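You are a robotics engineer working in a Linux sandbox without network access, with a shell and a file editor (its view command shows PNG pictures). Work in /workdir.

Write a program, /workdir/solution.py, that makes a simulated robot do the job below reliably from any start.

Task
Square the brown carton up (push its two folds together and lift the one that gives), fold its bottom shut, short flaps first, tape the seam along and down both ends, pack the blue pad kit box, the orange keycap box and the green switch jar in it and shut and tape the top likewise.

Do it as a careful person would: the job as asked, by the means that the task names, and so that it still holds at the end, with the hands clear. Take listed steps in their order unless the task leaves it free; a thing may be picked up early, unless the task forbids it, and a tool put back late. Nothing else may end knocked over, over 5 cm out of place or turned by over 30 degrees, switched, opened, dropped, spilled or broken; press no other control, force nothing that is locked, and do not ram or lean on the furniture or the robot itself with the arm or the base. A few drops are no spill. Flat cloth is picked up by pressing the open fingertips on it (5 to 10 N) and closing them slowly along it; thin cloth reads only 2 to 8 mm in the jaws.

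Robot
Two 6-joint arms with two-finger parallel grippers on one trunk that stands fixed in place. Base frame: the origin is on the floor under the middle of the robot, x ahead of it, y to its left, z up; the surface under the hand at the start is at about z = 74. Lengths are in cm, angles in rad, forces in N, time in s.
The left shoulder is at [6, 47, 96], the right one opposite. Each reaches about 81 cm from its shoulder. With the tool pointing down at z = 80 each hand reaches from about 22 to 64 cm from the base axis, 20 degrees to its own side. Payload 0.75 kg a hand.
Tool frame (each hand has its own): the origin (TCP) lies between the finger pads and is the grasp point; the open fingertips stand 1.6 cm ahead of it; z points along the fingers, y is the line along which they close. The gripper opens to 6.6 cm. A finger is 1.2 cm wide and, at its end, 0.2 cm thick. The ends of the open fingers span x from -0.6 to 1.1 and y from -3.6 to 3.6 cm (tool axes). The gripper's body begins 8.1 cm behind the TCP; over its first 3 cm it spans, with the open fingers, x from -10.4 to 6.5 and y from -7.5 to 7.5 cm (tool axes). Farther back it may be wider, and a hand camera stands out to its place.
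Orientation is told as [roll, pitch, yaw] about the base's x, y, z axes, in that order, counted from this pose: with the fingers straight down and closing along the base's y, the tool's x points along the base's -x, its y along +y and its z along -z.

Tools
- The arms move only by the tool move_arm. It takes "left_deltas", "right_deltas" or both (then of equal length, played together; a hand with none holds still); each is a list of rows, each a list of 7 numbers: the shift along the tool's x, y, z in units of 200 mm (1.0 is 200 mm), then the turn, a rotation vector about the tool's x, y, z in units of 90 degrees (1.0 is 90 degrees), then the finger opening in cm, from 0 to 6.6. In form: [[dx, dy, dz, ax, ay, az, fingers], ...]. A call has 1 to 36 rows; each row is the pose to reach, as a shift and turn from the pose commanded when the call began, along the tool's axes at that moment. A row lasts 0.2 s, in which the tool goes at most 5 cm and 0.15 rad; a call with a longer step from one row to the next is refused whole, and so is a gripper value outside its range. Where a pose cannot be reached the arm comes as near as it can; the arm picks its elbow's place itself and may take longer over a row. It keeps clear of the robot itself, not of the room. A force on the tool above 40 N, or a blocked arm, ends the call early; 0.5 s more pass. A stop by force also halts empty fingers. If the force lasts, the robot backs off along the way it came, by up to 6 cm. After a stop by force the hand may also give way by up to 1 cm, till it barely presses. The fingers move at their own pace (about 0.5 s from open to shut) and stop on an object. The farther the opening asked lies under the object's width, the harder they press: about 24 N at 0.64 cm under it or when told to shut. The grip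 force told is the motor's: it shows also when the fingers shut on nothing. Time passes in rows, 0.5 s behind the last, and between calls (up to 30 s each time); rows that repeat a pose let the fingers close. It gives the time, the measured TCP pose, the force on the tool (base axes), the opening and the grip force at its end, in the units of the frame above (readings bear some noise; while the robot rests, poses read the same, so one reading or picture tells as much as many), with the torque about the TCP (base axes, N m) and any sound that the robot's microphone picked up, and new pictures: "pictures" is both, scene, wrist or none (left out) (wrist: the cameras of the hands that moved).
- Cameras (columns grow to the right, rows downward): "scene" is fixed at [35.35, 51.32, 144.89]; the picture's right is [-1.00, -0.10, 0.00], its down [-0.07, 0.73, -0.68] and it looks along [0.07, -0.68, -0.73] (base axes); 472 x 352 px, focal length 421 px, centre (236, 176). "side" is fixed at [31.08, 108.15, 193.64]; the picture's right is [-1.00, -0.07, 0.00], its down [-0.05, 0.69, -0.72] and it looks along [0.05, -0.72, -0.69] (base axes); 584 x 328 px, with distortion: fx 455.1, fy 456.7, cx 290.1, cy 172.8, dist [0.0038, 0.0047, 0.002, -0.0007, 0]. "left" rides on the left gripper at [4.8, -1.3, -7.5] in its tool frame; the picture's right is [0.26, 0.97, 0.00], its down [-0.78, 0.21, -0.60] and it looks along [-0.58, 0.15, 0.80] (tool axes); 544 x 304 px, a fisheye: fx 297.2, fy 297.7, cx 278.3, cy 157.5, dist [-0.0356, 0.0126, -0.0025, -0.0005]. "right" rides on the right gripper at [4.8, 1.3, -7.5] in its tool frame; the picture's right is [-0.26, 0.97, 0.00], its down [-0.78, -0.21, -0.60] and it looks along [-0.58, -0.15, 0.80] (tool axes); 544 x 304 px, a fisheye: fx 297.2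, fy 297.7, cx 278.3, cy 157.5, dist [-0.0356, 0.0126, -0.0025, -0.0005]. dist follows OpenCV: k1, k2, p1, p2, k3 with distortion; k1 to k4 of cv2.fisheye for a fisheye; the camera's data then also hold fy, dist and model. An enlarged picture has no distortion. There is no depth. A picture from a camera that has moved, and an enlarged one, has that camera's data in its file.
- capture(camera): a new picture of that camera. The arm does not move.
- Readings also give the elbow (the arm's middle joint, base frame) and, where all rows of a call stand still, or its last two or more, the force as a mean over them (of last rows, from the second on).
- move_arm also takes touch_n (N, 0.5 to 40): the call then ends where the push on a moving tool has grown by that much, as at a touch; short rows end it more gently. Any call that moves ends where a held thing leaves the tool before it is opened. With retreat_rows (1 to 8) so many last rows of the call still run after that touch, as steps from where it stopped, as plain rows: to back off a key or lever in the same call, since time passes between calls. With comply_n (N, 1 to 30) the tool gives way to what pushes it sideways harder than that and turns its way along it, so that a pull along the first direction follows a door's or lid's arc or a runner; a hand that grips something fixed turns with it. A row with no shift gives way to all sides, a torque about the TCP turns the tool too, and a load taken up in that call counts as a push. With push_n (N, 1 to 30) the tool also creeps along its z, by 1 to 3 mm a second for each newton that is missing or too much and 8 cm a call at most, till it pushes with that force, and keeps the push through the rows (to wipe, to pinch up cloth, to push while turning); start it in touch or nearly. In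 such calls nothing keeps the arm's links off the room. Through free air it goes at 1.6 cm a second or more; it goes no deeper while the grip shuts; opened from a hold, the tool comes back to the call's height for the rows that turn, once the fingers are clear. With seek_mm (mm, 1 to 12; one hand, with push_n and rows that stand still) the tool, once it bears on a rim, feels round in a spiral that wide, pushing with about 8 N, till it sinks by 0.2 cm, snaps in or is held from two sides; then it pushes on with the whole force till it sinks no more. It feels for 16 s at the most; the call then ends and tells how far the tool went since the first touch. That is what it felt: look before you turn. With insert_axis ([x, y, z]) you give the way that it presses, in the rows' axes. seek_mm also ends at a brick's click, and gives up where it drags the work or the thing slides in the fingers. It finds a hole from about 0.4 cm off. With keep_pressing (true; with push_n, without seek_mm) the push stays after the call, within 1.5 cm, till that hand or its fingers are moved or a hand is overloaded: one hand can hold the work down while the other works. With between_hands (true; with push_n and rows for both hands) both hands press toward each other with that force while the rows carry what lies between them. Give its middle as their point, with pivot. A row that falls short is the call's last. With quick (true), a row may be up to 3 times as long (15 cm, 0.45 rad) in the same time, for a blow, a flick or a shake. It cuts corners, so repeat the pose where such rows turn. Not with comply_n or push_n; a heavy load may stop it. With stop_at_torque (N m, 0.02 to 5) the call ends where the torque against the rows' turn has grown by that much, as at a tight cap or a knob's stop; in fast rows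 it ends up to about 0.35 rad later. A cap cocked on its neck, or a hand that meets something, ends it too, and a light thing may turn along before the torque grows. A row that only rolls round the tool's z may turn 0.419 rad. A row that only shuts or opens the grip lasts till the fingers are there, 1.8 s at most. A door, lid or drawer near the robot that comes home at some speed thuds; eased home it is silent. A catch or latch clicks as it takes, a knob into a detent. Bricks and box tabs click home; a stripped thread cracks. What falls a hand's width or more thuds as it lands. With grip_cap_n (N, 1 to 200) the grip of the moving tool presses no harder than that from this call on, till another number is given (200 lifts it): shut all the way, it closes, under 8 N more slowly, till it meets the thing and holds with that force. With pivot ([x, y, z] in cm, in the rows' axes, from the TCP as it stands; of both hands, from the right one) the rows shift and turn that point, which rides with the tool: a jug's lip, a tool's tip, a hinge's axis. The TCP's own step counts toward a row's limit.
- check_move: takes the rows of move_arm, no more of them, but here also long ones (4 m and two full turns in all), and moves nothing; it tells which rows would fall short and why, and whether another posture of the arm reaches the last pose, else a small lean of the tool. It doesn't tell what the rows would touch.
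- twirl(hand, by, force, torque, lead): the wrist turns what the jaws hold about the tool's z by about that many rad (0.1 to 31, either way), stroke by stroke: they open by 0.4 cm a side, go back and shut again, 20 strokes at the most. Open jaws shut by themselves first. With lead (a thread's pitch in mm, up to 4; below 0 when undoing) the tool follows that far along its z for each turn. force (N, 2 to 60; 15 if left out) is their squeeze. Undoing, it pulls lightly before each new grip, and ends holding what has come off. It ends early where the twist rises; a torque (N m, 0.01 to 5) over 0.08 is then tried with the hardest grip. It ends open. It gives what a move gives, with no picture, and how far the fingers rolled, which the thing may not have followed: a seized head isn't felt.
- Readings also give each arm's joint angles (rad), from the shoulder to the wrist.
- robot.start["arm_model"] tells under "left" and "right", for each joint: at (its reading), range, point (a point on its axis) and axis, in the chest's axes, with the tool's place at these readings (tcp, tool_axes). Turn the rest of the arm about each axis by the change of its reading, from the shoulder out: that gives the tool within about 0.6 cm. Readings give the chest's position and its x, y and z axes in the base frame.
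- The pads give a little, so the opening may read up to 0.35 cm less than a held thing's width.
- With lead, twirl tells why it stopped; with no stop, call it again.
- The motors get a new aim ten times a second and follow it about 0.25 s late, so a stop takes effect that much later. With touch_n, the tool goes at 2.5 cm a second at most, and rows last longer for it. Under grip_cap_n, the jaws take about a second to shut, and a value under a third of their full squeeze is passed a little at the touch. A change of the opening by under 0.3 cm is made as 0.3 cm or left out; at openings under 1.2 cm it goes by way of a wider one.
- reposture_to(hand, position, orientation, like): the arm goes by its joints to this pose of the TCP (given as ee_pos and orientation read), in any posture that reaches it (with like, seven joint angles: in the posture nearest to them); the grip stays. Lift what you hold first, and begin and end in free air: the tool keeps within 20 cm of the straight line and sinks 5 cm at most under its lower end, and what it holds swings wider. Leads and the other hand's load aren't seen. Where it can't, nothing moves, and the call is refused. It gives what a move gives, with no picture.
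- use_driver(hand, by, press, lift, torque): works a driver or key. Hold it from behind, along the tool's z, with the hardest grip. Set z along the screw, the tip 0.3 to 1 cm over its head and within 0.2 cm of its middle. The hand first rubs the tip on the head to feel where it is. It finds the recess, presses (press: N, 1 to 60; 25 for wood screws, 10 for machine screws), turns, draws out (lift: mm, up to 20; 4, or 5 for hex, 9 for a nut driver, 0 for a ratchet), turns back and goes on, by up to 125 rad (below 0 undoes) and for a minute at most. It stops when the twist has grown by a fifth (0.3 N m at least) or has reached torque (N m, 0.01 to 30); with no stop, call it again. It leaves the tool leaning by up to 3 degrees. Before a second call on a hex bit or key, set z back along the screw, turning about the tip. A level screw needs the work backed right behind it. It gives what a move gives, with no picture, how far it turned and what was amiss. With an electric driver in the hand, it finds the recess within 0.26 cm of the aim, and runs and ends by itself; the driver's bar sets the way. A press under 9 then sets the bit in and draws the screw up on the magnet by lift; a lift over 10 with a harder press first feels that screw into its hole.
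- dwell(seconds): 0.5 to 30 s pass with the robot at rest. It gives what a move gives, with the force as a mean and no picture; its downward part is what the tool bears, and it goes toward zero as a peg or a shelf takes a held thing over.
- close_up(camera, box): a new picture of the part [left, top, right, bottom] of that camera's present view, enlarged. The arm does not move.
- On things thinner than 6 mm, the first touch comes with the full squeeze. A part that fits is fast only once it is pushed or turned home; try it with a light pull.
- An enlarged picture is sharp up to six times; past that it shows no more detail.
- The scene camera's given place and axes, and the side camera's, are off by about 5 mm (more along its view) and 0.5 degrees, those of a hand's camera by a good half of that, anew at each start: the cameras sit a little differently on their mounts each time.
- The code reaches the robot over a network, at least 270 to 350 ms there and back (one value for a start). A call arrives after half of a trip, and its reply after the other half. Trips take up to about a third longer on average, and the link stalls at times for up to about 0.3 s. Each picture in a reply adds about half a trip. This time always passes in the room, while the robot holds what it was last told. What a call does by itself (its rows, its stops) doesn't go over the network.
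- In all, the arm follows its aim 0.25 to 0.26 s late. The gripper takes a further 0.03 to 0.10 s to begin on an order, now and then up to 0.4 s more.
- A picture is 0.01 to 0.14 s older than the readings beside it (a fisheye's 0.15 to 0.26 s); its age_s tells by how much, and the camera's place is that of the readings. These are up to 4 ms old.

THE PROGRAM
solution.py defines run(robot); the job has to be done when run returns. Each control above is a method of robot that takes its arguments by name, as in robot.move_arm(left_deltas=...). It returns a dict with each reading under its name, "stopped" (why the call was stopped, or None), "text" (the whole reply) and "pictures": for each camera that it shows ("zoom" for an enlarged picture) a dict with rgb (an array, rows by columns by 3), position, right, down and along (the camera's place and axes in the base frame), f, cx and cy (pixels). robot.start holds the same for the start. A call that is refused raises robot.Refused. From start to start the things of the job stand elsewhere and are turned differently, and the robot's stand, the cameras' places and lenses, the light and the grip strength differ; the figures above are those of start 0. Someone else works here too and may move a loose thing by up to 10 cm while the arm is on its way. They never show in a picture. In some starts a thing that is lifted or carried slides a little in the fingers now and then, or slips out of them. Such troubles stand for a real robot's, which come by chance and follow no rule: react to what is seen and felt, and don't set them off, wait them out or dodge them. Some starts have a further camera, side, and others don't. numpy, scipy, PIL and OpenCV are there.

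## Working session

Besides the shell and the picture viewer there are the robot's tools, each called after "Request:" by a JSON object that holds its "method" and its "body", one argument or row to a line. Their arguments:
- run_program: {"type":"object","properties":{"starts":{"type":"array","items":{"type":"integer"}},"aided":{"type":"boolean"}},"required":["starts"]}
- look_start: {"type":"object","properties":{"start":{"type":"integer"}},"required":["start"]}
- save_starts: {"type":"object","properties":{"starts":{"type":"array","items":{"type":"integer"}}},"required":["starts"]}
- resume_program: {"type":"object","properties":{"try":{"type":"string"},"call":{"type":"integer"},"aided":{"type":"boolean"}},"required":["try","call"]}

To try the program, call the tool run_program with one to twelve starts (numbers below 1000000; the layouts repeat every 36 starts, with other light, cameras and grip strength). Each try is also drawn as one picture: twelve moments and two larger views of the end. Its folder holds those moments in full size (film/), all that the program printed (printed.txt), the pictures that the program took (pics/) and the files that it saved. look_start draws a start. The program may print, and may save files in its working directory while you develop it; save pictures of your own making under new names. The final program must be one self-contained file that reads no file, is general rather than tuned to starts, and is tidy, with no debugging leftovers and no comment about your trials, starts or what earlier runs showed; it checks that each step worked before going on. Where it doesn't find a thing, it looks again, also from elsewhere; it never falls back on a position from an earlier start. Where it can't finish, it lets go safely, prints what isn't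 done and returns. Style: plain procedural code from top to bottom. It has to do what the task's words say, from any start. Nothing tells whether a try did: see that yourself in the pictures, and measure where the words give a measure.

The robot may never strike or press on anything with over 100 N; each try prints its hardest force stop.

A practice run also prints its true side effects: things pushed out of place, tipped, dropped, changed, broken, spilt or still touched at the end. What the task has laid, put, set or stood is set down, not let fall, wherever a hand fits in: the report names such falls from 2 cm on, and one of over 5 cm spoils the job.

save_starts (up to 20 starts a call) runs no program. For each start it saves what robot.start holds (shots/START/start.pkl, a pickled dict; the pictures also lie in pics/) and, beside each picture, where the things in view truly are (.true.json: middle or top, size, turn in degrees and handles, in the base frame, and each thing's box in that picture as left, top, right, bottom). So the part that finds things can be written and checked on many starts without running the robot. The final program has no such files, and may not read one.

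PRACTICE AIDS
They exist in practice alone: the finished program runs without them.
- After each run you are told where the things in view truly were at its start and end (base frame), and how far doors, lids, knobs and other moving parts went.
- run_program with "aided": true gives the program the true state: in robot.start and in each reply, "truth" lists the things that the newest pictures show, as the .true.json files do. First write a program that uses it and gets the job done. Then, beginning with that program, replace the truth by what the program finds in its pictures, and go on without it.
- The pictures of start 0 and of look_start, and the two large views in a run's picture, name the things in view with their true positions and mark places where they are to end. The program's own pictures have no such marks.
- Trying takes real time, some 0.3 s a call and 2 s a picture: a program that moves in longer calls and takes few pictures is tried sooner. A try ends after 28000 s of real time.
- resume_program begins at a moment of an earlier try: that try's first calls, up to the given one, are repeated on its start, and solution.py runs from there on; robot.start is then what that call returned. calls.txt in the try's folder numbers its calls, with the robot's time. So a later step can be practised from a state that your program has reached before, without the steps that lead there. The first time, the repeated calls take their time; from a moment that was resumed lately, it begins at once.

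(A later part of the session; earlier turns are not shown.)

```bash
cd /workdir && ls && wc -l src/*.py && cat src/a_motion.py
```

```text
__pycache__
build.py
calib.py
cstat.py
dev.py
dm.py
dry.py
ed.py
last.sh
lg.sh
lib.py
mont.py
pics
rect.py
runs
scan.py
search.py
search2.py
search3.py
shots
solution.py
src
start0
t1.py
t10.py
t11.py
t12.py
t13.py
t14.py
t15.py
t16.py
t17.py
t2.py
t3.py
t4.py
t5.py
t6.py
t7.py
t8.py
t9.py
t9b.py
topview.py
v
vt.py
  293 src/a_motion.py
  252 src/b_find.py
  139 src/b_truth.py
  246 src/b_vision.py
  859 src/c_job.py
   42 src/d_main.py
   62 src/devhead.py
   21 src/t_probe.py
   18 src/t_x.py
 1932 total
import cv2
import numpy as np
from scipy.optimize import least_squares
from scipy.spatial import ConvexHull
from scipy.spatial.transform import Rotation as Rot

TABLE = 74.0
OPEN = 6.6
HANDS = ('left', 'right')
SIDE = {'left': 1, 'right': -1}
UP = np.array([0.0, 0.0, 1.0])
DOWN_AXES = np.diag([-1.0, 1.0, -1.0])
LAG = np.array([0.0045, 0.007, 0.008, 0.003, 0.002, 0.002])
LOW = np.array([-3.05, -1.815, 0.035, -3.05, 0.0, -3.05])
HIGH = np.array([3.05, 1.22, 3.1, 3.05, 2.2, 3.05])
REACH = 58.5
HAND_HULL = np.array([(x, y, z) for x in (-6, -11.3) for y in (-2.2, 2.2) for z in (-9.5, -13.8)]
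                     + [(x, y, z) for x in (-2, 2) for y in (-7.5, 7.5) for z in (-8.1, -11.3)]
                     + [(6.3, y, z) for y in (-2, 2) for z in (-7.3, -9.4)] + [(0, 0, 1.6)])
LENGTH, WIDTH, WALL, FLAP, BOARD, LID = 22.0, 15.0, 10.1, 7.7, 0.35, 1.0
ITEMS = {'blue pad kit box': (13.0, 5.4, 3.8), 'orange keycap box': (12.0, 4.8, 2.6), 'green switch jar': (5.0, 5.0, 4.5)}
GUN_GRIP, GUN_ROLL, GUN_ROLLER = np.array([(-5.3, -1.75, 0), (3.55, 0.9, 0), (14.1, -5.0, 0)])
S = {}


class Failed(Exception):
    """A step that could not be done."""


def need(ok, what):
    if not ok:
        raise Failed(what)


# ---------------------------------------------------------------- geometry

def vec(*a):
    return np.array(a, float)


def unit(v):
    v = np.asarray(v, float)
    return v / np.linalg.norm(v)


def at(p, z):
    return vec(p[0], p[1], z)


def sin(deg):
    return np.sin(np.radians(deg))


def cos(deg):
    return np.cos(np.radians(deg))


def tan(deg):
    return np.tan(np.radians(deg))


def way(deg):
    return vec(cos(deg), sin(deg), 0)


def heading(v):
    return np.degrees(np.arctan2(v[1], v[0]))


def wrap(deg, period=360):
    return (deg + period / 2) % period - period / 2


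def turn(axis, deg):
    return Rot.from_rotvec(unit(axis) * np.radians(deg)).as_matrix()


def axes(z, x):
    z = unit(z)
    y = unit(np.cross(z, x))
    return np.column_stack([np.cross(y, z), y, z])


def tip(p, r, g=None, y=0.0):
    """The way point that puts the fingers' end, y across from their middle, at p."""
    return p - r @ vec(0.4, y, 1.6), r, g


def blend(a, b, t):
    return a[0] + t * (b[0] - a[0]), a[1] @ Rot.from_rotvec(t * Rot.from_matrix(a[1].T @ b[1]).as_rotvec()).as_matrix()


def gap(a, b):
    return np.linalg.norm(a[0] - b[0]), Rot.from_matrix(a[1].T @ b[1]).magnitude()


# ---------------------------------------------------------------- arms

def shoulder(hand):
    return vec(6, 47 * SIDE[hand], 96)


def forward(hand, q):
    """The tool's pose at these angles of waist, shoulder, elbow, forearm, wrist and tool."""
    base = Rot.from_euler('Z', -SIDE[hand] * q[0])
    fore = base * Rot.from_euler('Y', q[1] + q[2] - np.pi / 2)
    m = (fore * Rot.from_euler('XYX', [-SIDE[hand] * q[3], q[4], -SIDE[hand] * q[5]])).as_matrix()
    upper = (base * Rot.from_euler('Y', q[1] + 0.196)).apply(vec(0, 0, 30.58))
    return shoulder(hand) + upper + fore.apply(vec(30, 0, 0)) + 20 * m[:, 0], np.column_stack([-m[:, 2], m[:, 1], m[:, 0]])


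def stretch(hand, p, r):
    return np.linalg.norm(p - 20 * r[:, 2] - shoulder(hand))


def joints(hand, p, r):
    w = p - 20 * r[:, 2] - shoulder(hand)
    az = np.arctan2(w[1], w[0])
    a, b = 30.58, 30.0
    d = min(np.linalg.norm(w), a + b - 1e-3)
    lean = np.pi / 2 - np.arcsin(unit(w)[2]) - np.arccos((a * a + d * d - b * b) / (2 * a * d))
    bend = np.pi - np.arccos((a * a + b * b - d * d) / (2 * a * b))
    fore = Rot.from_euler('ZY', [az, lean + bend - np.pi / 2]).as_matrix()
    q = Rot.from_matrix(fore.T @ np.column_stack([r[:, 2], r[:, 1], -r[:, 0]])).as_euler('XYX')
    return vec(-SIDE[hand] * az, lean - 0.196, bend + 0.196, -SIDE[hand] * q[0], q[1], -SIDE[hand] * q[2])


def reachable(hand, p, r, margin=0.1):
    q, hull = joints(hand, p, r), p + HAND_HULL @ r.T
    off_platform = np.all((hull[:, 0] > 21) | (hull[:, 2] > 85))
    return bool(stretch(hand, p, r) <= REACH and off_platform and np.all((q > LOW + margin) & (q < HIGH - margin)))


def within_reach(hand, p, r):
    """The pose, leant toward the arm's shoulder as far as it has to be."""
    axis = np.cross(UP, shoulder(hand) - p)
    return next((p, turn(axis, lean) @ r) for lean in range(0, 41, 2) if stretch(hand, p, turn(axis, lean) @ r) < REACH or lean == 40)


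def pose(hand):
    return reading(S['reply'], hand)


def reading(reply, hand):
    return vec(*reply[hand + '_ee_pos']), Rot.from_euler('xyz', reply[hand + '_orientation']).as_matrix() @ DOWN_AXES


def opening(hand):
    return S['reply'][hand + '_opening']


def lead(hand, p, r):
    """The command that brings the soft arm to this pose: each joint is led by the lag of its friction."""
    q = joints(hand, p, r)
    S['sense'][hand] = np.clip(S['sense'][hand] + (q - joints(hand, *S['aim'][hand])) / 0.003, -1, 1)
    S['aim'][hand] = (p, r)
    a, b = forward(hand, q), forward(hand, q + LAG * S['sense'][hand] + S['bias'][hand])
    S['cmd'][hand] = (p + b[0] - a[0], b[1] @ a[1].T @ r)
    return S['cmd'][hand]


def move(left=None, right=None, step=3.0, spin=0.11, **options):
    """Plays way points (position, axes, opening; None keeps a value) in step; tells why it stopped, if it did."""
    paths = {h: p if isinstance(p, list) else [p] for h, p in zip(HANDS, (left, right)) if p is not None}
    rows = {h: [] for h in paths}
    last = {h: (*S['aim'][h], S['grip'][h]) for h in paths}
    for i in range(max(map(len, paths.values()))):
        goal = {}
        for h, path in paths.items():
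            point = (*path[min(i, len(path) - 1)], None)
            goal[h] = tuple(last[h][k] if point[k] is None else point[k] for k in range(3))
        gaps = np.max([gap(last[h], goal[h]) for h in paths], axis=0)
        n = int(max(1, np.ceil(gaps[0] / step - 1e-6), np.ceil(gaps[1] / spin - 1e-6)))
        for h in paths:
            rows[h] += [(*blend(last[h], goal[h], k / n), goal[h][2]) for k in range(1, n + 1)]
        last = goal
    for i in range(0, max(map(len, rows.values())), 36):
        deltas = {h + '_deltas': [] for h in paths}
        for h in paths:
            p0, r0 = S['cmd'][h]
            for p, r, S['grip'][h] in rows[h][i:i + 36]:
                before, goal = S['cmd'][h], lead(h, p, r)
                p, r = S['cmd'][h] = blend(before, goal, 1 / max(1, *(gap(before, goal) / vec(4.8, 0.146))))
                row = np.r_[r0.T @ (p - p0) / 20, Rot.from_matrix(r0.T @ r).as_rotvec() / (np.pi / 2), S['grip'][h]]
                deltas[h + '_deltas'].append(row.tolist())
        reply = S['reply'] = S['robot'].move_arm(**deltas, **options)
        if reply['stopped'] or 'out of reach' in reply['text']:
            for h in paths:
                S['aim'][h], S['sense'][h] = pose(h), np.zeros(6)
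                lead(h, *pose(h))
            return reply['stopped'] or 'out of reach'
    return None


def shifted(hand, by, g=None):
    p, r = S['aim'][hand]
    return p + by, r, g


def fingers(g, hands, **options):
    move(**{h: [(None, None, g)] * 2 for h in hands}, **options)


def wait(seconds):
    while seconds > 0:
        S['reply'] = S['robot'].dwell(seconds=float(np.clip(seconds, 0.5, 30)))
        seconds -= 30


def swing(hand, p, r, g=None):
    """A path through free air on which the joints turn evenly."""
    a, b = joints(hand, *S['aim'][hand]), joints(hand, p, r)
    return [(*forward(hand, a + t * (b - a)), g) for t in np.linspace(0, 1, 7)[1:]]


def travel(**goals):
    return move(**{h: swing(h, *goal) for h, goal in goals.items()}, step=3.8)


def reposture(hand, p, r):
    """Goes by the joints; afterwards the commanded pose is known exactly."""
    S['aim'][hand], S['sense'][hand] = (p, r), np.zeros(6)
    p, r = lead(hand, p, r)
    try:
        S['reply'] = S['robot'].reposture_to(hand=hand, position=p.tolist(), like=np.insert(joints(hand, p, r), 2, 0).tolist(),
                                             orientation=Rot.from_matrix(r @ DOWN_AXES).as_euler('xyz').tolist())
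    except S['robot'].Refused:
        S['aim'][hand] = pose(hand)
        lead(hand, *pose(hand))


def settle(hands=HANDS):
    """In free air: trims each arm's sag until it rests where it is aimed."""
    for _ in range(3):
        off = [h for h in hands if gap(pose(h), S['aim'][h])[0] > 0.15]
        if not off:
            return
        for h in off:
            miss = np.clip(joints(h, *S['aim'][h]) - joints(h, *pose(h)), -0.015, 0.015) * vec(1, 1, 1, 0, 1, 0)
            back = miss * S['sense'][h] < 0
            S['bias'][h] = np.clip(S['bias'][h] + np.where(back, 0.5, 0.9) * miss, -0.04, 0.04)
            S['sense'][h] = np.where(back & (abs(miss) > 0.002), np.sign(miss), S['sense'][h])
        move(**{h: (None, None) for h in off})


def held_up(hand):
    """How far the hand is kept above its aim."""
    return pose(hand)[0][2] - S['aim'][hand][0][2]


def bear_down(hands, press, most=3.5):
    """Lowers the hands in small steps until they no longer follow and are kept up by press; tells whether they are."""
    lag = dict.fromkeys(hands, 0.5)
    for _ in range(int(most / 0.25)):
        before = {h: pose(h)[0][2] for h in hands if held_up(h) - lag[h] < press}
        if not before or move(**{h: shifted(h, -0.25 * UP) for h in before}):
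            return True
        lag.update({h: held_up(h) for h in before if before[h] - pose(h)[0][2] > 0.13})
    return False


def go_clear(**goals):
    """Lifts the hands above everything on the table and takes them, open, to these poses."""
    low = {h: within_reach(h, at(S['aim'][h][0], 104), S['aim'][h][1]) for h in goals if S['aim'][h][0][2] < 103}
    if low:
        move(**low)
    travel(**{h: (*goal, OPEN) for h, goal in goals.items()})
    for h in goals:
        reposture(h, *goals[h])


def rest(*hands):
    go_clear(**{h: (vec(27, 30 * SIDE[h] - 3, 108), axes(-UP, way(150 * SIDE[h]))) for h in hands})


def look_pose(hand, eye, target):
    """The pose that has the hand's camera at eye, with the target between its open fingers."""
    place, lens = S['mount'][hand]
    r = axes(target - eye, -UP) @ axes(lens[:, 2] - 0.14 * lens[:, 1], vec(1, 0, 0)).T
    return eye - r @ place, r


def begin(robot):
    S.update(robot=robot, reply=robot.start, cmd={}, aim={}, grip={}, sense={}, mount={}, white={}, items={}, flaws=[])
    S['bias'] = dict.fromkeys(HANDS, vec(0, -0.002, -0.006, 0, 0, 0))
    S['error'] = dict.fromkeys(HANDS + ('scene',), np.zeros(6))
    S['doubt'] = dict.fromkeys(HANDS, vec(2.5, 2.5, 2.5, 0.4, 0.4, 0.4)) | {'scene': np.full(6, 0.3)}
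    for h in HANDS:
        (p, r), picture = pose(h), robot.start['pictures'][h]
        S['mount'][h] = (r.T @ (picture['position'] - p), r.T @ np.column_stack([picture[k] for k in ('right', 'down', 'along')]))
    for h in HANDS:
        S['grip'][h] = float(np.clip(opening(h), 0, OPEN))
        reposture(h, pose(h)[0], DOWN_AXES)
```

```bash
cd /workdir && cat src/b_vision.py
```

```text
# ---------------------------------------------------------------- pictures

BLUR = 0.5
FINGER = np.array([(x, y, z) for z, xs, ys in ((1.8, (-0.4, 1.2), (-0.25, 0.5)), (-5.4, (-2.9, 3.4), (0.3, 3.6))) for x in xs for y in ys])


def ramp(x, zero, one):
    return np.clip((x - zero) / (one - zero), 0, 1)


def project(view, points):
    local = (points - view['place']) @ view['axes']
    return view['centre'] + view['f'] * local[..., :2] / np.maximum(local[..., 2:], 0.5)


def on_plane(view, pixels, z):
    rays = np.concatenate([(pixels - view['centre']) / view['f'], np.ones_like(pixels[..., :1])], -1) @ view['axes'].T
    return view['place'] + rays * (z - view['place'][2]) / np.minimum(rays[..., 2:], -0.02)


def sample(image, pixels):
    if not pixels.size:
        return np.zeros(pixels.shape[:-1] + image.shape[2:])
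    flat = np.clip(pixels, -9, 9999).reshape(-1, 2).astype(np.float32)
    rows = np.resize(flat, (len(flat) // 1000 + 1, 1000, 2))
    values = cv2.remap(image, rows, None, cv2.INTER_LINEAR).reshape(-1, *image.shape[2:])
    return values[:len(flat)].reshape(*pixels.shape[:-1], *image.shape[2:])


def cover(view, parts, scale=1.0):
    """The mask of these convex parts in the view."""
    mask = np.zeros(np.round(np.array(view['seen'].shape) * scale).astype(int), np.uint8)
    for part in parts:
        cv2.fillConvexPoly(mask, cv2.convexHull(np.round(16 * (scale * (project(view, part) + 0.5) - 0.5)).astype(np.int32)), 1, shift=4)
    return mask


def grain(view, parts):
    """The size of a pixel on these parts."""
    return np.linalg.norm(np.vstack(parts).mean(0) - view['place']) / view['f']


def blobs(shows):
    mask = cv2.morphologyEx((shows > 0.5).astype(np.uint8), cv2.MORPH_CLOSE, np.ones((5, 5)))
    return cv2.findContours(mask, cv2.RETR_EXTERNAL, cv2.CHAIN_APPROX_SIMPLE)[0]


def solid(shows):
    """A colour's map with the print inside its patches filled in."""
    shows = shows.astype(np.float32)
    for blob in blobs(shows):
        cv2.fillConvexPoly(shows, cv2.convexHull(blob), 1)
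    return shows


def make_view(name, reply):
    """A picture without distortion, its camera, and for each colour a map of where it shows."""
    picture = reply['pictures'][name]
    rgb, f, centre = picture['rgb'].astype(np.float32), picture['f'], vec(picture['cx'], picture['cy']) - 0.5
    seen = np.ones(rgb.shape[:2], np.float32)
    view = dict(name=name, place=vec(*picture['position']), axes=np.column_stack([picture[k] for k in ('right', 'down', 'along')]), f=f)
    if picture.get('model') == 'fisheye':
        lens = np.array([[f, 0, centre[0]], [0, picture['fy'], centre[1]], [0, 0, 1]])
        centre = vec(360, 200)
        maps = cv2.fisheye.initUndistortRectifyMap(lens, vec(*picture['dist']), np.eye(3), np.array([[f, 0, 360], [0, f, 200], [0, 0, 1.0]]), (720, 400), cv2.CV_32FC1)
        rgb, seen = cv2.remap(rgb, *maps, cv2.INTER_CUBIC, borderMode=cv2.BORDER_REPLICATE).clip(0, 255), cv2.remap(seen, *maps, cv2.INTER_NEAREST)
    view.update(centre=centre, seen=seen, pivot=view['place'], tool=view['axes'], error=S['error'][name], doubt=S['doubt'][name])
    if name in HANDS:
        p, r = reading(reply, name)
        view.update(pivot=p, tool=r)
        seen[cover(view, [p + ((FINGER + (0, reply[name + '_opening'] / 2, 0)) * (1, side, 1)) @ r.T for side in (-1, 1)]) > 0] = 0
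    logs = np.log(cv2.GaussianBlur(rgb, (0, 0), 0.8) + 4)
    light, a, b = logs.mean(2), logs[..., 0] - logs[..., 1], logs[..., 1] - logs[..., 2]
    grey = (seen > 0) & (light > 4.7) & (np.hypot(a, b - 0.05) < 0.18) & (rgb.max(2) < 252)
    if grey.sum() > S['white'].get(name, (0,))[0]:
        S['white'][name] = (grey.sum(), np.median(a[grey]), np.median(b[grey]), np.median(light[grey]))
    _, a0, b0, light0 = S['white'].get(name, (0, 0, 0.05, 5.3))
    a, b, light = a - a0, b - b0, light - light0
    dark = cv2.morphologyEx(((light < -1.05) & (abs(cv2.blur(a, (3, 3))) < 0.13)).astype(np.uint8), cv2.MORPH_OPEN, np.ones((3, 3)))
    red, amber = ramp(a - b, 0.2, 0.4) * ramp(a, 0.3, 0.45), ramp(a, 0.26, 0.34) * ramp(b - a, 0.1, 0.2) * ramp(b, 0.45, 0.6)
    view.update(rgb=cv2.GaussianBlur(rgb, (0, 0), 0.6), light=light, a=a, b=b, clear=seen * (1 - dark), red=red, gun=np.maximum(red, amber),
                tape=np.maximum(ramp(light, -0.8, -1.2), ramp(a, 0.36, 0.48)), any=np.ones_like(a),
                brown=ramp(a, 0.09, 0.18) * ramp(b, 0.1, 0.22) * ramp(a, 0.52, 0.42) * (1 - dark),
                orange=solid(seen * ramp(a, 0.22, 0.32) * ramp(1.2 * a - b, -0.04, 0.03) * ramp(b - 0.45 * a, 0, 0.06)),
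                blue=solid(seen * ramp(a, -0.12, -0.26) * ramp(b, 0.02, -0.08)), green=ramp(a, -0.15, -0.3) * ramp(b, 0.1, 0.25))
    return view


def look(*cameras):
    return [make_view(name, S['reply'] | {'pictures': S['robot'].capture(camera=name)['pictures']}) for name in cameras]


def corrected(view, error):
    """The view with its camera turned about the hand, or itself, and shifted."""
    m = view['tool'] @ Rot.from_rotvec(np.radians(error[:3])).as_matrix() @ view['tool'].T
    return view | dict(axes=m @ view['axes'], place=view['pivot'] + m @ (view['place'] - view['pivot']) + error[3:])


# ---------------------------------------------------------------- fitting a model's edges to pictures

def block(origin, *sides):
    return origin + np.array([(i, j, k) for i in (0, 1) for j in (0, 1) for k in (0, 1)]) @ np.array(sides)


def drum(centre, axis, radius):
    ring = axes(axis, vec(0.6, 0.5, 0.62)) @ np.array([way(a) for a in range(0, 360, 18)]).T
    return np.vstack([centre + radius * ring.T + side * axis / 2 for side in (-1, 1)])


def hidden(view, points, parts, owner=-1):
    """Which points lie behind a part other than their own."""
    rays, behind = points - view['place'], False
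    for k, part in enumerate(parts):
        planes = ConvexHull(part).equations
        slope, room = rays @ planes[:, :3].T, -planes[:, :3] @ view['place'] - planes[:, 3]
        reach = room / np.where(abs(slope) < 1e-9, 1e-9, slope)
        enter, leave = np.where(slope < 0, reach, 0).max(-1), np.where(slope >= 0, reach, 9).min(-1)
        behind |= (owner != k) & (enter < leave) & (enter < 1 - 0.1 / np.linalg.norm(rays, axis=-1))
    return behind


def contours(view, parts, spacing=5):
    """Points on the parts' visible contours: as blends of two corners, with their outward normal, and whether they are on the whole's outline."""
    corners, starts = np.vstack(parts), np.cumsum([0] + [len(part) for part in parts])
    pixels, sides = project(view, corners), []
    for k in range(len(parts)):
        hull = starts[k] + cv2.convexHull(pixels[starts[k]:starts[k + 1]].astype(np.float32), returnPoints=False).ravel()
        sides += [(i, j, k) for i, j in zip(hull, np.roll(hull, -1))]
    sides = np.array(sides)
    spans = pixels[sides[:, 1]] - pixels[sides[:, 0]]
    counts = np.minimum(np.linalg.norm(spans, axis=1) / spacing + 0.6, 60).astype(int)
    side = np.repeat(np.arange(len(sides)), counts)
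    t = ((np.arange(len(side)) - (np.cumsum(counts) - counts)[side] + 0.5) / counts[side])[:, None]
    ends, owner, normal = sides[side, :2], sides[side, 2], spans[side, ::-1] * (1, -1) / np.linalg.norm(spans[side], axis=1, keepdims=True)
    spots = corners[ends[:, 0]] * (1 - t) + corners[ends[:, 1]] * t
    points = project(view, spots)
    keep = (sample(view['clear'], points) > 0.9) & ~hidden(view, spots, parts, owner)
    mask = cover(view, parts)
    outer = sample(mask, points + 2.5 * normal) + sample(mask, points + 5 * normal) == 0
    return dict(ends=ends[keep], t=t[keep], owner=owner[keep], normal=normal[keep], outer=outer[keep], pixels=points[keep])


def match_edges(view, points, colours, reach):
    """For each contour point the best edge along its normal: how far off it is and how sure."""
    steps = np.arange(-reach - 3, reach + 4)
    lines = points['pixels'][:, None] + steps[:, None] * points['normal'][:, None]
    rgb, clear, own = sample(view['rgb'], lines), sample(view['clear'], lines), np.zeros(lines.shape[:2])
    for colour in set(colours):
        mine = np.array(colours)[points['owner']] == colour
        own[mine] = sample(view[colour], lines[mine])
    change = np.linalg.norm(rgb[:, 4:-2] - rgb[:, 2:-4], axis=2)
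    sharp = ramp(change / (rgb.mean((1, 2))[:, None] + 30), 0.04, 0.3)
    peak = (change >= np.roll(change, 1, 1)) & (change >= np.roll(change, -1, 1))
    fitting = np.where((points['outer'] & (np.array(colours)[points['owner']] != 'any'))[:, None], ramp(own[:, :-6] - own[:, 6:], 0.1, 0.7), 0.6 * own[:, :-6] * own[:, 6:])
    sure = sharp * peak * fitting * clear[:, :-6] * clear[:, 6:]
    sure[:, [0, -1]] = 0
    n, best = np.arange(len(sure)), np.argmax(sure * np.exp(-0.7 * (steps[3:-3] / reach) ** 2), axis=1).clip(1, 2 * reach - 1)
    before, top, after = (change[n, best + k] for k in (-1, 0, 1))
    return steps[3:-3][best] + BLUR + ((after - before) / (4 * top - 2 * before - 2 * after + 1e-6)).clip(-0.5, 0.5), sure[n, best]


def best_shift(view, parts, colour, reach):
    """The shift in the picture, by up to reach cm, at which the parts best cover a patch of this colour; and how well they do."""
    inside = cover(view, parts, 0.25).astype(np.float32)
    rim = cv2.dilate(inside, np.ones((7, 7))) - inside
    x, y, w, h = cv2.boundingRect((inside + rim).astype(np.uint8))
    if not w:
        return np.zeros(2), 0.0
    shows = cv2.resize((2 * view[colour] - 1) * view['clear'], inside.shape[::-1], interpolation=cv2.INTER_AREA)
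    n = int(reach / grain(view, parts) / 4)
    scores = cv2.matchTemplate(np.pad(shows, n)[y:y + h + 2 * n, x:x + w + 2 * n], (inside - 0.7 * rim)[y:y + h, x:x + w], cv2.TM_CCORR)
    spot = np.unravel_index(scores.argmax(), scores.shape)
    return 4.0 * (vec(*spot[::-1]) - n), scores.max() * (4 * grain(view, parts)) ** 2


def solve(views, model, state, prior, spread, targets):
    """Least squares over the model's values and each camera's error, so that the contour points come onto their targets."""
    free, n = np.flatnonzero(spread > 0), len(state) - 6 * len(views)

    def residuals(x):
        state[free] = x
        corners, out = np.vstack(model(state[:n])), [(x - prior[free]) / spread[free]]
        for k, (view, (points, goal, weight)) in enumerate(zip(views, targets)):
            moved = corners[points['ends'][:, 0]] * (1 - points['t']) + corners[points['ends'][:, 1]] * points['t']
            miss = np.sum((project(corrected(view, state[n + 6 * k:n + 6 * k + 6]), moved) - goal) * points['normal'], 1)
            out.append(miss * weight)
        return np.concatenate(out)

    state[free] = least_squares(residuals, state[free], x_scale=spread[free], max_nfev=3).x


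def fit(views, model, colours, guess, spread, search=0, errors=None, capture=2.0):
    """Moves the model until its contours lie on the pictures' edges. Gives its values, the share of its outline that was found, and the cameras' errors."""
    n = len(guess)
    prior = np.concatenate([guess] + [view['error'] for view in views])
    spread = np.concatenate([spread] + [view['doubt'] for view in views])
    state = prior.copy() if errors is None else np.concatenate([guess, np.ravel(errors)])
    widest = min(capture / min(grain(view, model(guess)) for view in views), 48)
    for reach in [0] * bool(search) + [r for r in (48, 34, 22, 14, 9, 6) if r < 1.2 * widest] + [4, 3]:
        parts, targets, found, total = model(state[:n]), [], 0, 1e-6
        for view, error in zip(views, state[n:].reshape(-1, 6)):
            view = corrected(view, error)
            points = contours(view, parts)
            if reach:
                off, sure = match_edges(view, points, colours, reach)
                goal, weight = points['pixels'] + off[:, None] * points['normal'], np.sqrt(sure / (1 + (2.5 * off / reach) ** 2)) / (0.6 * reach)
                hits = (sure > 0.2) * (abs(off) < max(1.6, 0.15 / grain(view, parts)))
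                found, total = found + np.sum(hits * points['outer']), total + np.sum(points['outer'])
            else:
                shift, score = best_shift(view, parts, colours[0], search)
                goal, weight = points['pixels'] + shift, points['outer'] * (score > 0) / 20
            targets.append((points, goal, weight))
        solve(views, model, state, prior, spread, targets)
    return state[:n], found / total, state[n:].reshape(-1, 6)


# ---------------------------------------------------------------- the carton

def carton_parts(c, u, w, angle, flaps):
    """Walls and flaps of the carton about its middle; the flaps at its +w end, short ones first, have these angles, those at the other end the last one."""
    n = np.cross(w, u)
    slant = WIDTH * (cos(angle) * u + sin(angle) * n)
    a = c - (LENGTH * u + slant) / 2
    sides = [(a + slant, -slant), (a + LENGTH * u, slant), (a + LENGTH * u + slant, -LENGTH * u), (a, LENGTH * u)]
    walls, upper, lower = [], [], []
    for k, (start, side) in enumerate(sides):
        out, half = unit(np.cross(side, w)), WALL / 2 - BOARD * (k < 2)
        walls.append(block(start - half * w, side, 2 * half * w, BOARD * out))
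        start, side = start + 0.3 * (k < 2) * unit(side), side - 0.6 * (k < 2) * unit(side)
        for parts, end, bend in ((upper, w, flaps[k]), (lower, -w, flaps[4])):
            parts.append(block(start + half * end, side, (FLAP - 0.1 * (k < 2)) * (cos(bend) * end - sin(bend) * out), BOARD * (cos(bend) * out + sin(bend) * end)))
    return walls + upper + lower


def lying(x):
    """The tube on its front wall: that wall's middle, its direction, and the angle at the left fold."""
    u = way(x[2])
    return carton_parts(at(x, TABLE + BOARD) + WIDTH / 2 * (cos(x[3]) * u + sin(x[3]) * UP), u, np.cross(u, UP), x[3], np.zeros(5))


def standing(x):
    """The carton on end: middle, seam direction, shear, angles of the near, far, left and right flap, and of those below."""
    rise = FLAP if x[8] < 45 else BOARD
    return carton_parts(at(x, TABLE + rise + WALL / 2), way(x[2]), UP, x[3], x[4:])
```

```bash
cd /workdir && cat src/b_find.py
```

```text
# ---------------------------------------------------------------- finding things

BROWN = ['brown'] * 12


def calibrated(view):
    return corrected(view, view['error'])


def edginess(view, parts, colours):
    """How much of the parts' contours lies on edges of the picture."""
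    off, sure = match_edges(view, contours(view, parts), colours, 4)
    return 10 * grain(view, parts) * np.sum(sure * np.exp(-(off / 2.5) ** 2) - 0.12)


def agreement(views, parts, colours):
    """How well the parts explain the pictures: by the area of their colour that they cover and by their edges."""
    return sum(np.sum(((2 * v[colours[0]] - 1) * v['clear'])[cover(v, parts) > 0]) * grain(v, parts) ** 2 + edginess(v, parts, colours) for v in views)


def locate(views, model, colours, guesses, spread, search, tries=2):
    """Fits the model from the most promising guesses; gives the best fit."""
    def promise(x):
        parts = model(x)
        return sum(best_shift(calibrated(v), parts, colours[0], search)[1] for v in views)

    fits = [fit(views, model, colours, x, spread, search) for x in sorted(guesses, key=promise, reverse=True)[:tries]]
    return max(fits, key=lambda f: agreement(list(map(corrected, views, f[2])), model(f[0]), colours))


def learn(views, errors):
    """Keeps what a good fit has shown of the errors of the hands' cameras."""
    for view, error in zip(views, errors):
        name = view['name']
        if name in HANDS:
            known = S['doubt'][name][0] < 2
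            S['error'][name] = (S['error'][name] + (0.3 if known else 1) * (error - S['error'][name])) * vec(1, 1, 1, 0, 0, 0)
            S['doubt'][name] = vec(1.3, 1.3, 1.3, 0.4, 0.4, 0.4)


def see_tube(views, c, yaws, angles, search):
    guesses = [np.r_[c[:2], yaw, angle] for yaw in yaws for angle in angles]
    return locate(views, lying, BROWN, guesses, vec(8, 8, 12, 25), search)


def flap_angle(views, x, k):
    """The angle at which flap k best explains the pictures: by its free edge, by its outline, and by being bright where it faces up."""
    angles = np.arange(-60, 140 if k < 6 else 96, 3.0)
    others = [part for i, part in enumerate(standing(x)) if i != k and not (k > 5 and i in (4, 5) and x[i] > 60)]
    flaps = np.array([standing(np.r_[x[:k], angle, x[k + 1:]])[k] for angle in angles])[:, :, None, None]
    hinge, side, length, thick = flaps[:, 0], *(flaps[:, i] - flaps[:, 0] for i in (4, 2, 1))
    grid = hinge + thick / 2 + np.linspace(0.06, 0.94, 12)[:, None, None] * side + vec(0.15, 0.35, 0.55, 0.75, 0.9, 1)[:, None] * length
    score = np.zeros(len(angles))
    for view in views:
        pixels, rays = project(view, grid), grid - view['place']
        seen = (sample(view['clear'], pixels) > 0.9) & ~hidden(view, grid, others)
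        facing = np.sum(thick * rays, -1) / np.linalg.norm(rays, axis=-1) / BOARD
        brown, lit = sample(view['brown'], pixels), ramp(sample(view['light'], pixels), -0.75, -0.45)
        shade = abs(lit - ramp(-np.sign(facing) * thick[..., 2] / BOARD, 0.1, 0.45))
        face = np.where(sample(cover(view, others), pixels), 0.4 * (brown - 1), 2 * brown - 1) - 0.6 * shade * brown
        across = (pixels[:, -1, -1] - pixels[:, 0, -1])[:, None, None, ::-1] * (1, -1)
        line = np.log(sample(view['rgb'], pixels[:, :, -1:] + across / np.linalg.norm(across, axis=-1, keepdims=True) * np.arange(-3, 4)[:, None]) + 8)
        step = np.linalg.norm(line[:, :, 2:] - line[:, :, :-2], axis=-1) * vec(0.6, 0.9, 1, 0.9, 0.6)
        score += np.sum((face * seen * abs(facing))[..., :-1], (1, 2)) * 0.4 + np.sum((ramp(step.max(-1), 0.04, 0.3) - 0.35) * seen[..., -1], 1)
    return angles[score.argmax()]


def see_standing(views, c, f, flaps, below, search):
    """The standing carton with the angles of its upper flaps; the short ones only while the long ones leave them in sight."""
    guesses = [np.r_[c[:2], heading(f) + yaw, 90 + shear, flaps, below] for yaw in range(-21, 22, 7) for shear in (0, -9)]
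    x, share, errors = locate(views, standing, BROWN, guesses, vec(5, 5, 10, 5, 4, 4, 4, 4, 0), search, 1)
    for _ in range(3 * (min(flaps) < 90)):
        before = x.copy()
        for k in (6, 7, 4, 5):
            if k > 5 or max(x[6:8]) < 25:
                x[k] = flap_angle(list(map(corrected, views, errors)), x, k)
        changed = abs(x - before).max() > 8
        x, share, errors = fit(views, standing, BROWN, x, vec(5, 5, 10, 5, 2, 2, 2, 2, 0), 0, errors, 2 * (changed or share < 0.6))
        if not changed:
            break
    return x, share, errors


def shows_inside(views, c, f, name):
    """Whether a thing's colour shows in the open carton."""
    l = np.cross(UP, f)
    floor, mouth = (block(at(c, TABLE + z) - LENGTH / 2 * f - WIDTH / 2 * l, LENGTH * f, WIDTH * l, height * UP) for z, height in ((1, 6), (WALL, 0.5)))
    return max(np.sum(v[name.split()[0]] * cover(v, [floor]) * cover(v, [mouth]) * v['clear']) * grain(v, [floor]) ** 2 for v in views) > 4


def tape_marks(views, x):
    """How clearly tape shows, in the best view, at stations down the far end, along the seam and down the near end."""
    parts, f, l = standing(x), way(x[2]), way(x[2] + 90)
    top, end = at(x, np.vstack(parts)[:, 2].max()), (LENGTH / 2 + BOARD) * f
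    down = np.arange(1.2, 4.3, 1)[:, None] * UP
    across = vec(-4.6, -4, -3.4, -1.6, -1.2, -0.8, 0.8, 1.2, 1.6, 3.4, 4, 4.6)[:, None] * l
    marks = []
    for stations, tint in ((top + end - down, (1, 2, 0)), (top + np.linspace(10.2, -10.2, 25)[:, None] * f, (0, 1, 1)), (top - end - down, (1, 2, 0))):
        grid, best = stations[:, None] + across, np.zeros(len(stations))
        for view in views:
            pixels = project(view, grid)
            seen = np.all((sample(view['seen'], pixels) > 0.9) & ~hidden(view, grid, parts), 1)
            level = sample(cv2.blur(np.dstack([view[k] for k in ('light', 'a', 'b')]) @ vec(*tint), (3, 3)), pixels).reshape(-1, 4, 3).mean(2)
            best = np.maximum(best, seen * np.minimum(level[:, 1] - level[:, 0], level[:, 2] - level[:, 3]))
        marks.append(best)
    return marks


def patches(view, colour, z, smallest, largest):
    """The places, at this height, of the patches of a colour whose area lies between these bounds."""
    view = calibrated(view)
    outlines = [on_plane(view, blob[:, 0].astype(float), z)[:, :2].astype(np.float32) for blob in blobs(view[colour] * view['seen'])]
    spots = [vec(*cv2.minAreaRect(c)[0]) for c in outlines if smallest < cv2.contourArea(c) < largest]
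    return [p for p in spots if 15 < p[0] < 75 and abs(p[1]) < 75]


def filled(views, parts, colour):
    """How much of the parts is in sight, in square cm, and the share of it that has their colour."""
    weights = [cover(v, parts) * v['clear'] * grain(v, parts) ** 2 for v in views]
    area = sum(w.sum() for w in weights)
    return area, sum((w * v[colour]).sum() for w, v in zip(weights, views)) / (area + 1e-6)


def item_model(size):
    length, width, height = size
    if length == width:
        return lambda x: [drum(at(x, TABLE + height - LID / 2), LID * UP, width / 2)]
    return lambda x: [block(at(x, TABLE) - (length * way(x[2]) + width * way(x[2] + 90)) / 2, length * way(x[2]), width * way(x[2] + 90), height * UP)]


def see_item(view, name, spots, yaws, sizes, search):
    """The best fit of a thing near one of these spots: its place, direction and size as it lies; None if there is no good one."""
    colour, fits = name.split()[0], []
    for size in sizes:
        model, boxy = item_model(size), size[0] > size[1]
        for p in spots:
            guesses = [np.r_[p[:2], yaw] for yaw in (yaws if boxy else [0])]
            x, share, errors = locate([view], model, [colour], guesses, vec(20, 20, 20 * boxy), search, 1)
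            seen = [corrected(view, errors[0])]
            area, full = filled(seen, model(x), colour)
            log('     item', name[:4], size, x, round(share, 2), round(area), round(full, 2), round(agreement(seen, model(x), [colour]))) if DEV.get('v') else None  #dev
            if share > 0.5 and full > 0.55 and area > 0.3 * size[0] * size[1]:
                fits.append((share * area * full, at(x, TABLE), way(x[2]), size))
    return max(fits, key=lambda f: f[0])[1:] if fits else None


def spot_item(view, name):
    length, width, height = ITEMS[name]
    spots = patches(view, name.split()[0], TABLE + height * 0.8, 0.3 * length * width, 3 * length * width)
    sizes = [(length, width, height)] + [(length, height, width)] * (length > width)
    return see_item(view, name, spots, range(0, 180, 15), sizes, 2)


def lying_gun(x):
    """The tape gun's handle and the upper face of its roll."""
    r = turn(UP, x[2])
    face = at(x, TABLE + 5.2) + r @ GUN_ROLL
    return [block(at(x, TABLE + 1.2) + r @ vec(-15.3, -2.75, 0), *(r * vec(12.7, 2.05, 3.3)).T), drum(face, 0.1 * UP, 5.45), drum(face + 0.1 * UP, 0.1 * UP, 3.9)]


def see_gun(view, guesses, search):
    x, share, errors = locate([view], lying_gun, ['gun'] * 3, guesses, vec(20, 20, 20), search)
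    area, full = filled([corrected(view, errors[0])], lying_gun(x)[:1], 'red')
    log('     gun', x, round(share, 2), round(area), round(full, 2)) if DEV.get('v') else None  #dev
    return (at(x, TABLE), way(x[2])) if share > 0.4 and full > 0.7 and area > 12 else None


def spot_gun(view):
    spots = patches(view, 'red', TABLE + 5, 15, 120)
    guesses = [np.r_[p, yaw] for p in spots for yaw in range(-90, 91, 10)]
    return see_gun(view, guesses, 9) if guesses else None


def bare_table(views):
    """A map, two cells to the cm, of where some view shows nothing but the table's top for a cm around."""
    cells = np.stack(np.meshgrid(np.arange(200) / 2, np.arange(300) / 2 - 75, TABLE, indexing='ij'), -1)[:, :, 0]
    bare = np.zeros((200, 300), np.uint8)
    for view in map(calibrated, views):
        rough = cv2.morphologyEx(view['light'], cv2.MORPH_GRADIENT, np.ones((3, 3)))
        plain = view['seen'] * (np.hypot(view['a'], view['b']) < 0.11) * (view['light'] > -0.65) * (rough < 0.12)
        bare |= cv2.erode((sample(cv2.erode(plain.astype(np.float32), np.ones((2, 2))), project(view, cells)) > 0.9).astype(np.uint8), np.ones((3, 3)))
    return cv2.morphologyEx(bare, cv2.MORPH_OPEN, np.ones((3, 3)))


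def table_edge(bare):
    return np.median(np.argmax(np.r_[bare[24:80, 70:220], np.ones((1, 150))], 0)) / 2 + 11


def held_gun(roller, r):
    """The roller, the run of tape up to the roll, the roll and the side plate."""
    def slab(corners, z0, z1):
        return roller + np.array([vec(x, y, z) - GUN_ROLLER for x, y in corners for z in (z0, z1)]) @ r.T

    return [drum(roller, 4.9 * r[:, 2], 1.1), slab([(13.9, -6.1), (14, -6), (2.9, -4.5), (2.8, -4.4)], -2.4, 2.4),
            drum(roller + r @ (GUN_ROLL - GUN_ROLLER), 4.8 * r[:, 2], 5.45),
            slab([(-3.8, -3.1), (-3.8, 2.5), (6.7, 2.5), (14.4, -4.7), (14, -5.6)], -2.85, -2.55),
            drum(roller + r @ (GUN_ROLL - GUN_ROLLER), 4.95 * r[:, 2], 3.9), slab([(x, y) for x in (-15.3, -2.6) for y in (-2.75, -0.7)], -1.65, 1.65)]


def onto_seam(view, c, f, top):
    """The view from just above the shut carton, corrected by the carton's edges and by its seam, bare or taped."""
    l, middle = np.cross(UP, f), at(c, top)
    box = [block(middle - LENGTH / 2 * f - 7.85 * l, LENGTH * f, 15.7 * l, -WALL * UP)]
    view = corrected(view, fit([view | dict(doubt=vec(2.5, 2.5, 2.5, 0.3, 0.3, 0.2))], lambda x: box, BROWN, np.zeros(1), np.zeros(1))[2][0])
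    near, far, a = np.meshgrid(np.arange(-2.5, 2.5, 0.05), np.arange(-2.5, 2.5, 0.1), np.arange(-10, 10, 0.4))
    line = middle + a[..., None] * f + (near + (far - near) * (a + 10) / 20)[..., None] * l
    groove = ramp(cv2.morphologyEx(view['light'], cv2.MORPH_BLACKHAT, np.ones((13, 13))), 0.04, 0.6) * view['seen']
    score = sample(groove, project(view, line))
    for side in (-l, l):
        inner, outer = (project(view, line + k * side) for k in (2.25, 2.55))
        score += 0.5 * ramp(sample(view['b'], inner) - sample(view['b'], outer), 0.04, 0.3) * sample(view['clear'], inner) * sample(view['clear'], outer)
    best = np.unravel_index(score.sum(2).argmax(), score.shape[:2])
    m = turn(UP, -np.degrees((far[best][0] - near[best][0]) / 20))
    return view | dict(place=middle + m @ (view['place'] - middle - (near[best][0] + far[best][0]) / 2 * l), axes=m @ view['axes'],
                       error=np.zeros(6), doubt=np.zeros(6), clear=view['seen'])


def swung(roller, r, f, x):
    """The held gun's roller and axes after a shift and after turns about the grip, sideways and along the seam."""
    l, grip = np.cross(UP, f), roller + r @ (GUN_GRIP - GUN_ROLLER)
    m = turn(f, x[3]) @ turn(l, x[4])
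    return grip + m @ (roller - grip) + x[0] * f + x[1] * l + x[2] * UP, m @ r


def see_from_side(view, carton, roller, r, f):
    """Where the held gun is, by a view of its side and of the carton."""
    view = corrected(view, fit([view], lambda x: carton, BROWN, np.zeros(1), np.zeros(1), 3)[2][0])
    view.update(error=np.zeros(6), doubt=np.zeros(6), clear=view['seen'])

    def model(x):
        return held_gun(*swung(roller, r, f, x))

    colours, fits = ['any'] * 4 + ['red'] * 2, []
    for swing in (-5, 0, 5):
        guesses = [vec(a, 0, h, swing, lean) for a in (-1, -0.5, 0, 0.5, 1) for h in (-0.8, -0.4, 0, 0.4, 0.8) for lean in (-3, -1.5, 0, 1.5, 3)]
        guess = max(guesses, key=lambda x: edginess(view, model(x), colours))
        fits.append(fit([view], model, colours, guess, vec(0.7, 0.7, 0.7, 3, 2), 0, None, 0.8))
    x, share, _ = max(fits, key=lambda found: edginess(view, model(found[0]), colours))
    return swung(roller, r, f, x), share


def see_from_front(view, roller, r, f, swings):
    """Where the held gun is, by a view along the seam; it may have swung sideways in the fingers by these angles."""
    def model(x):
        return held_gun(*swung(roller, r, f, x))[:4]

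    colours = ['tape'] * 4
    x = max((vec(0, 0, h, swing, 0) for swing in swings for h in (-0.5, 0, 0.5)), key=lambda x: agreement([view], model(x), colours))
    x, share, _ = fit([view], model, colours, x, vec(0.4, 1, 0.6, 3, 1.5), 0, None, 0.9)
    return swung(roller, r, f, x), share
```

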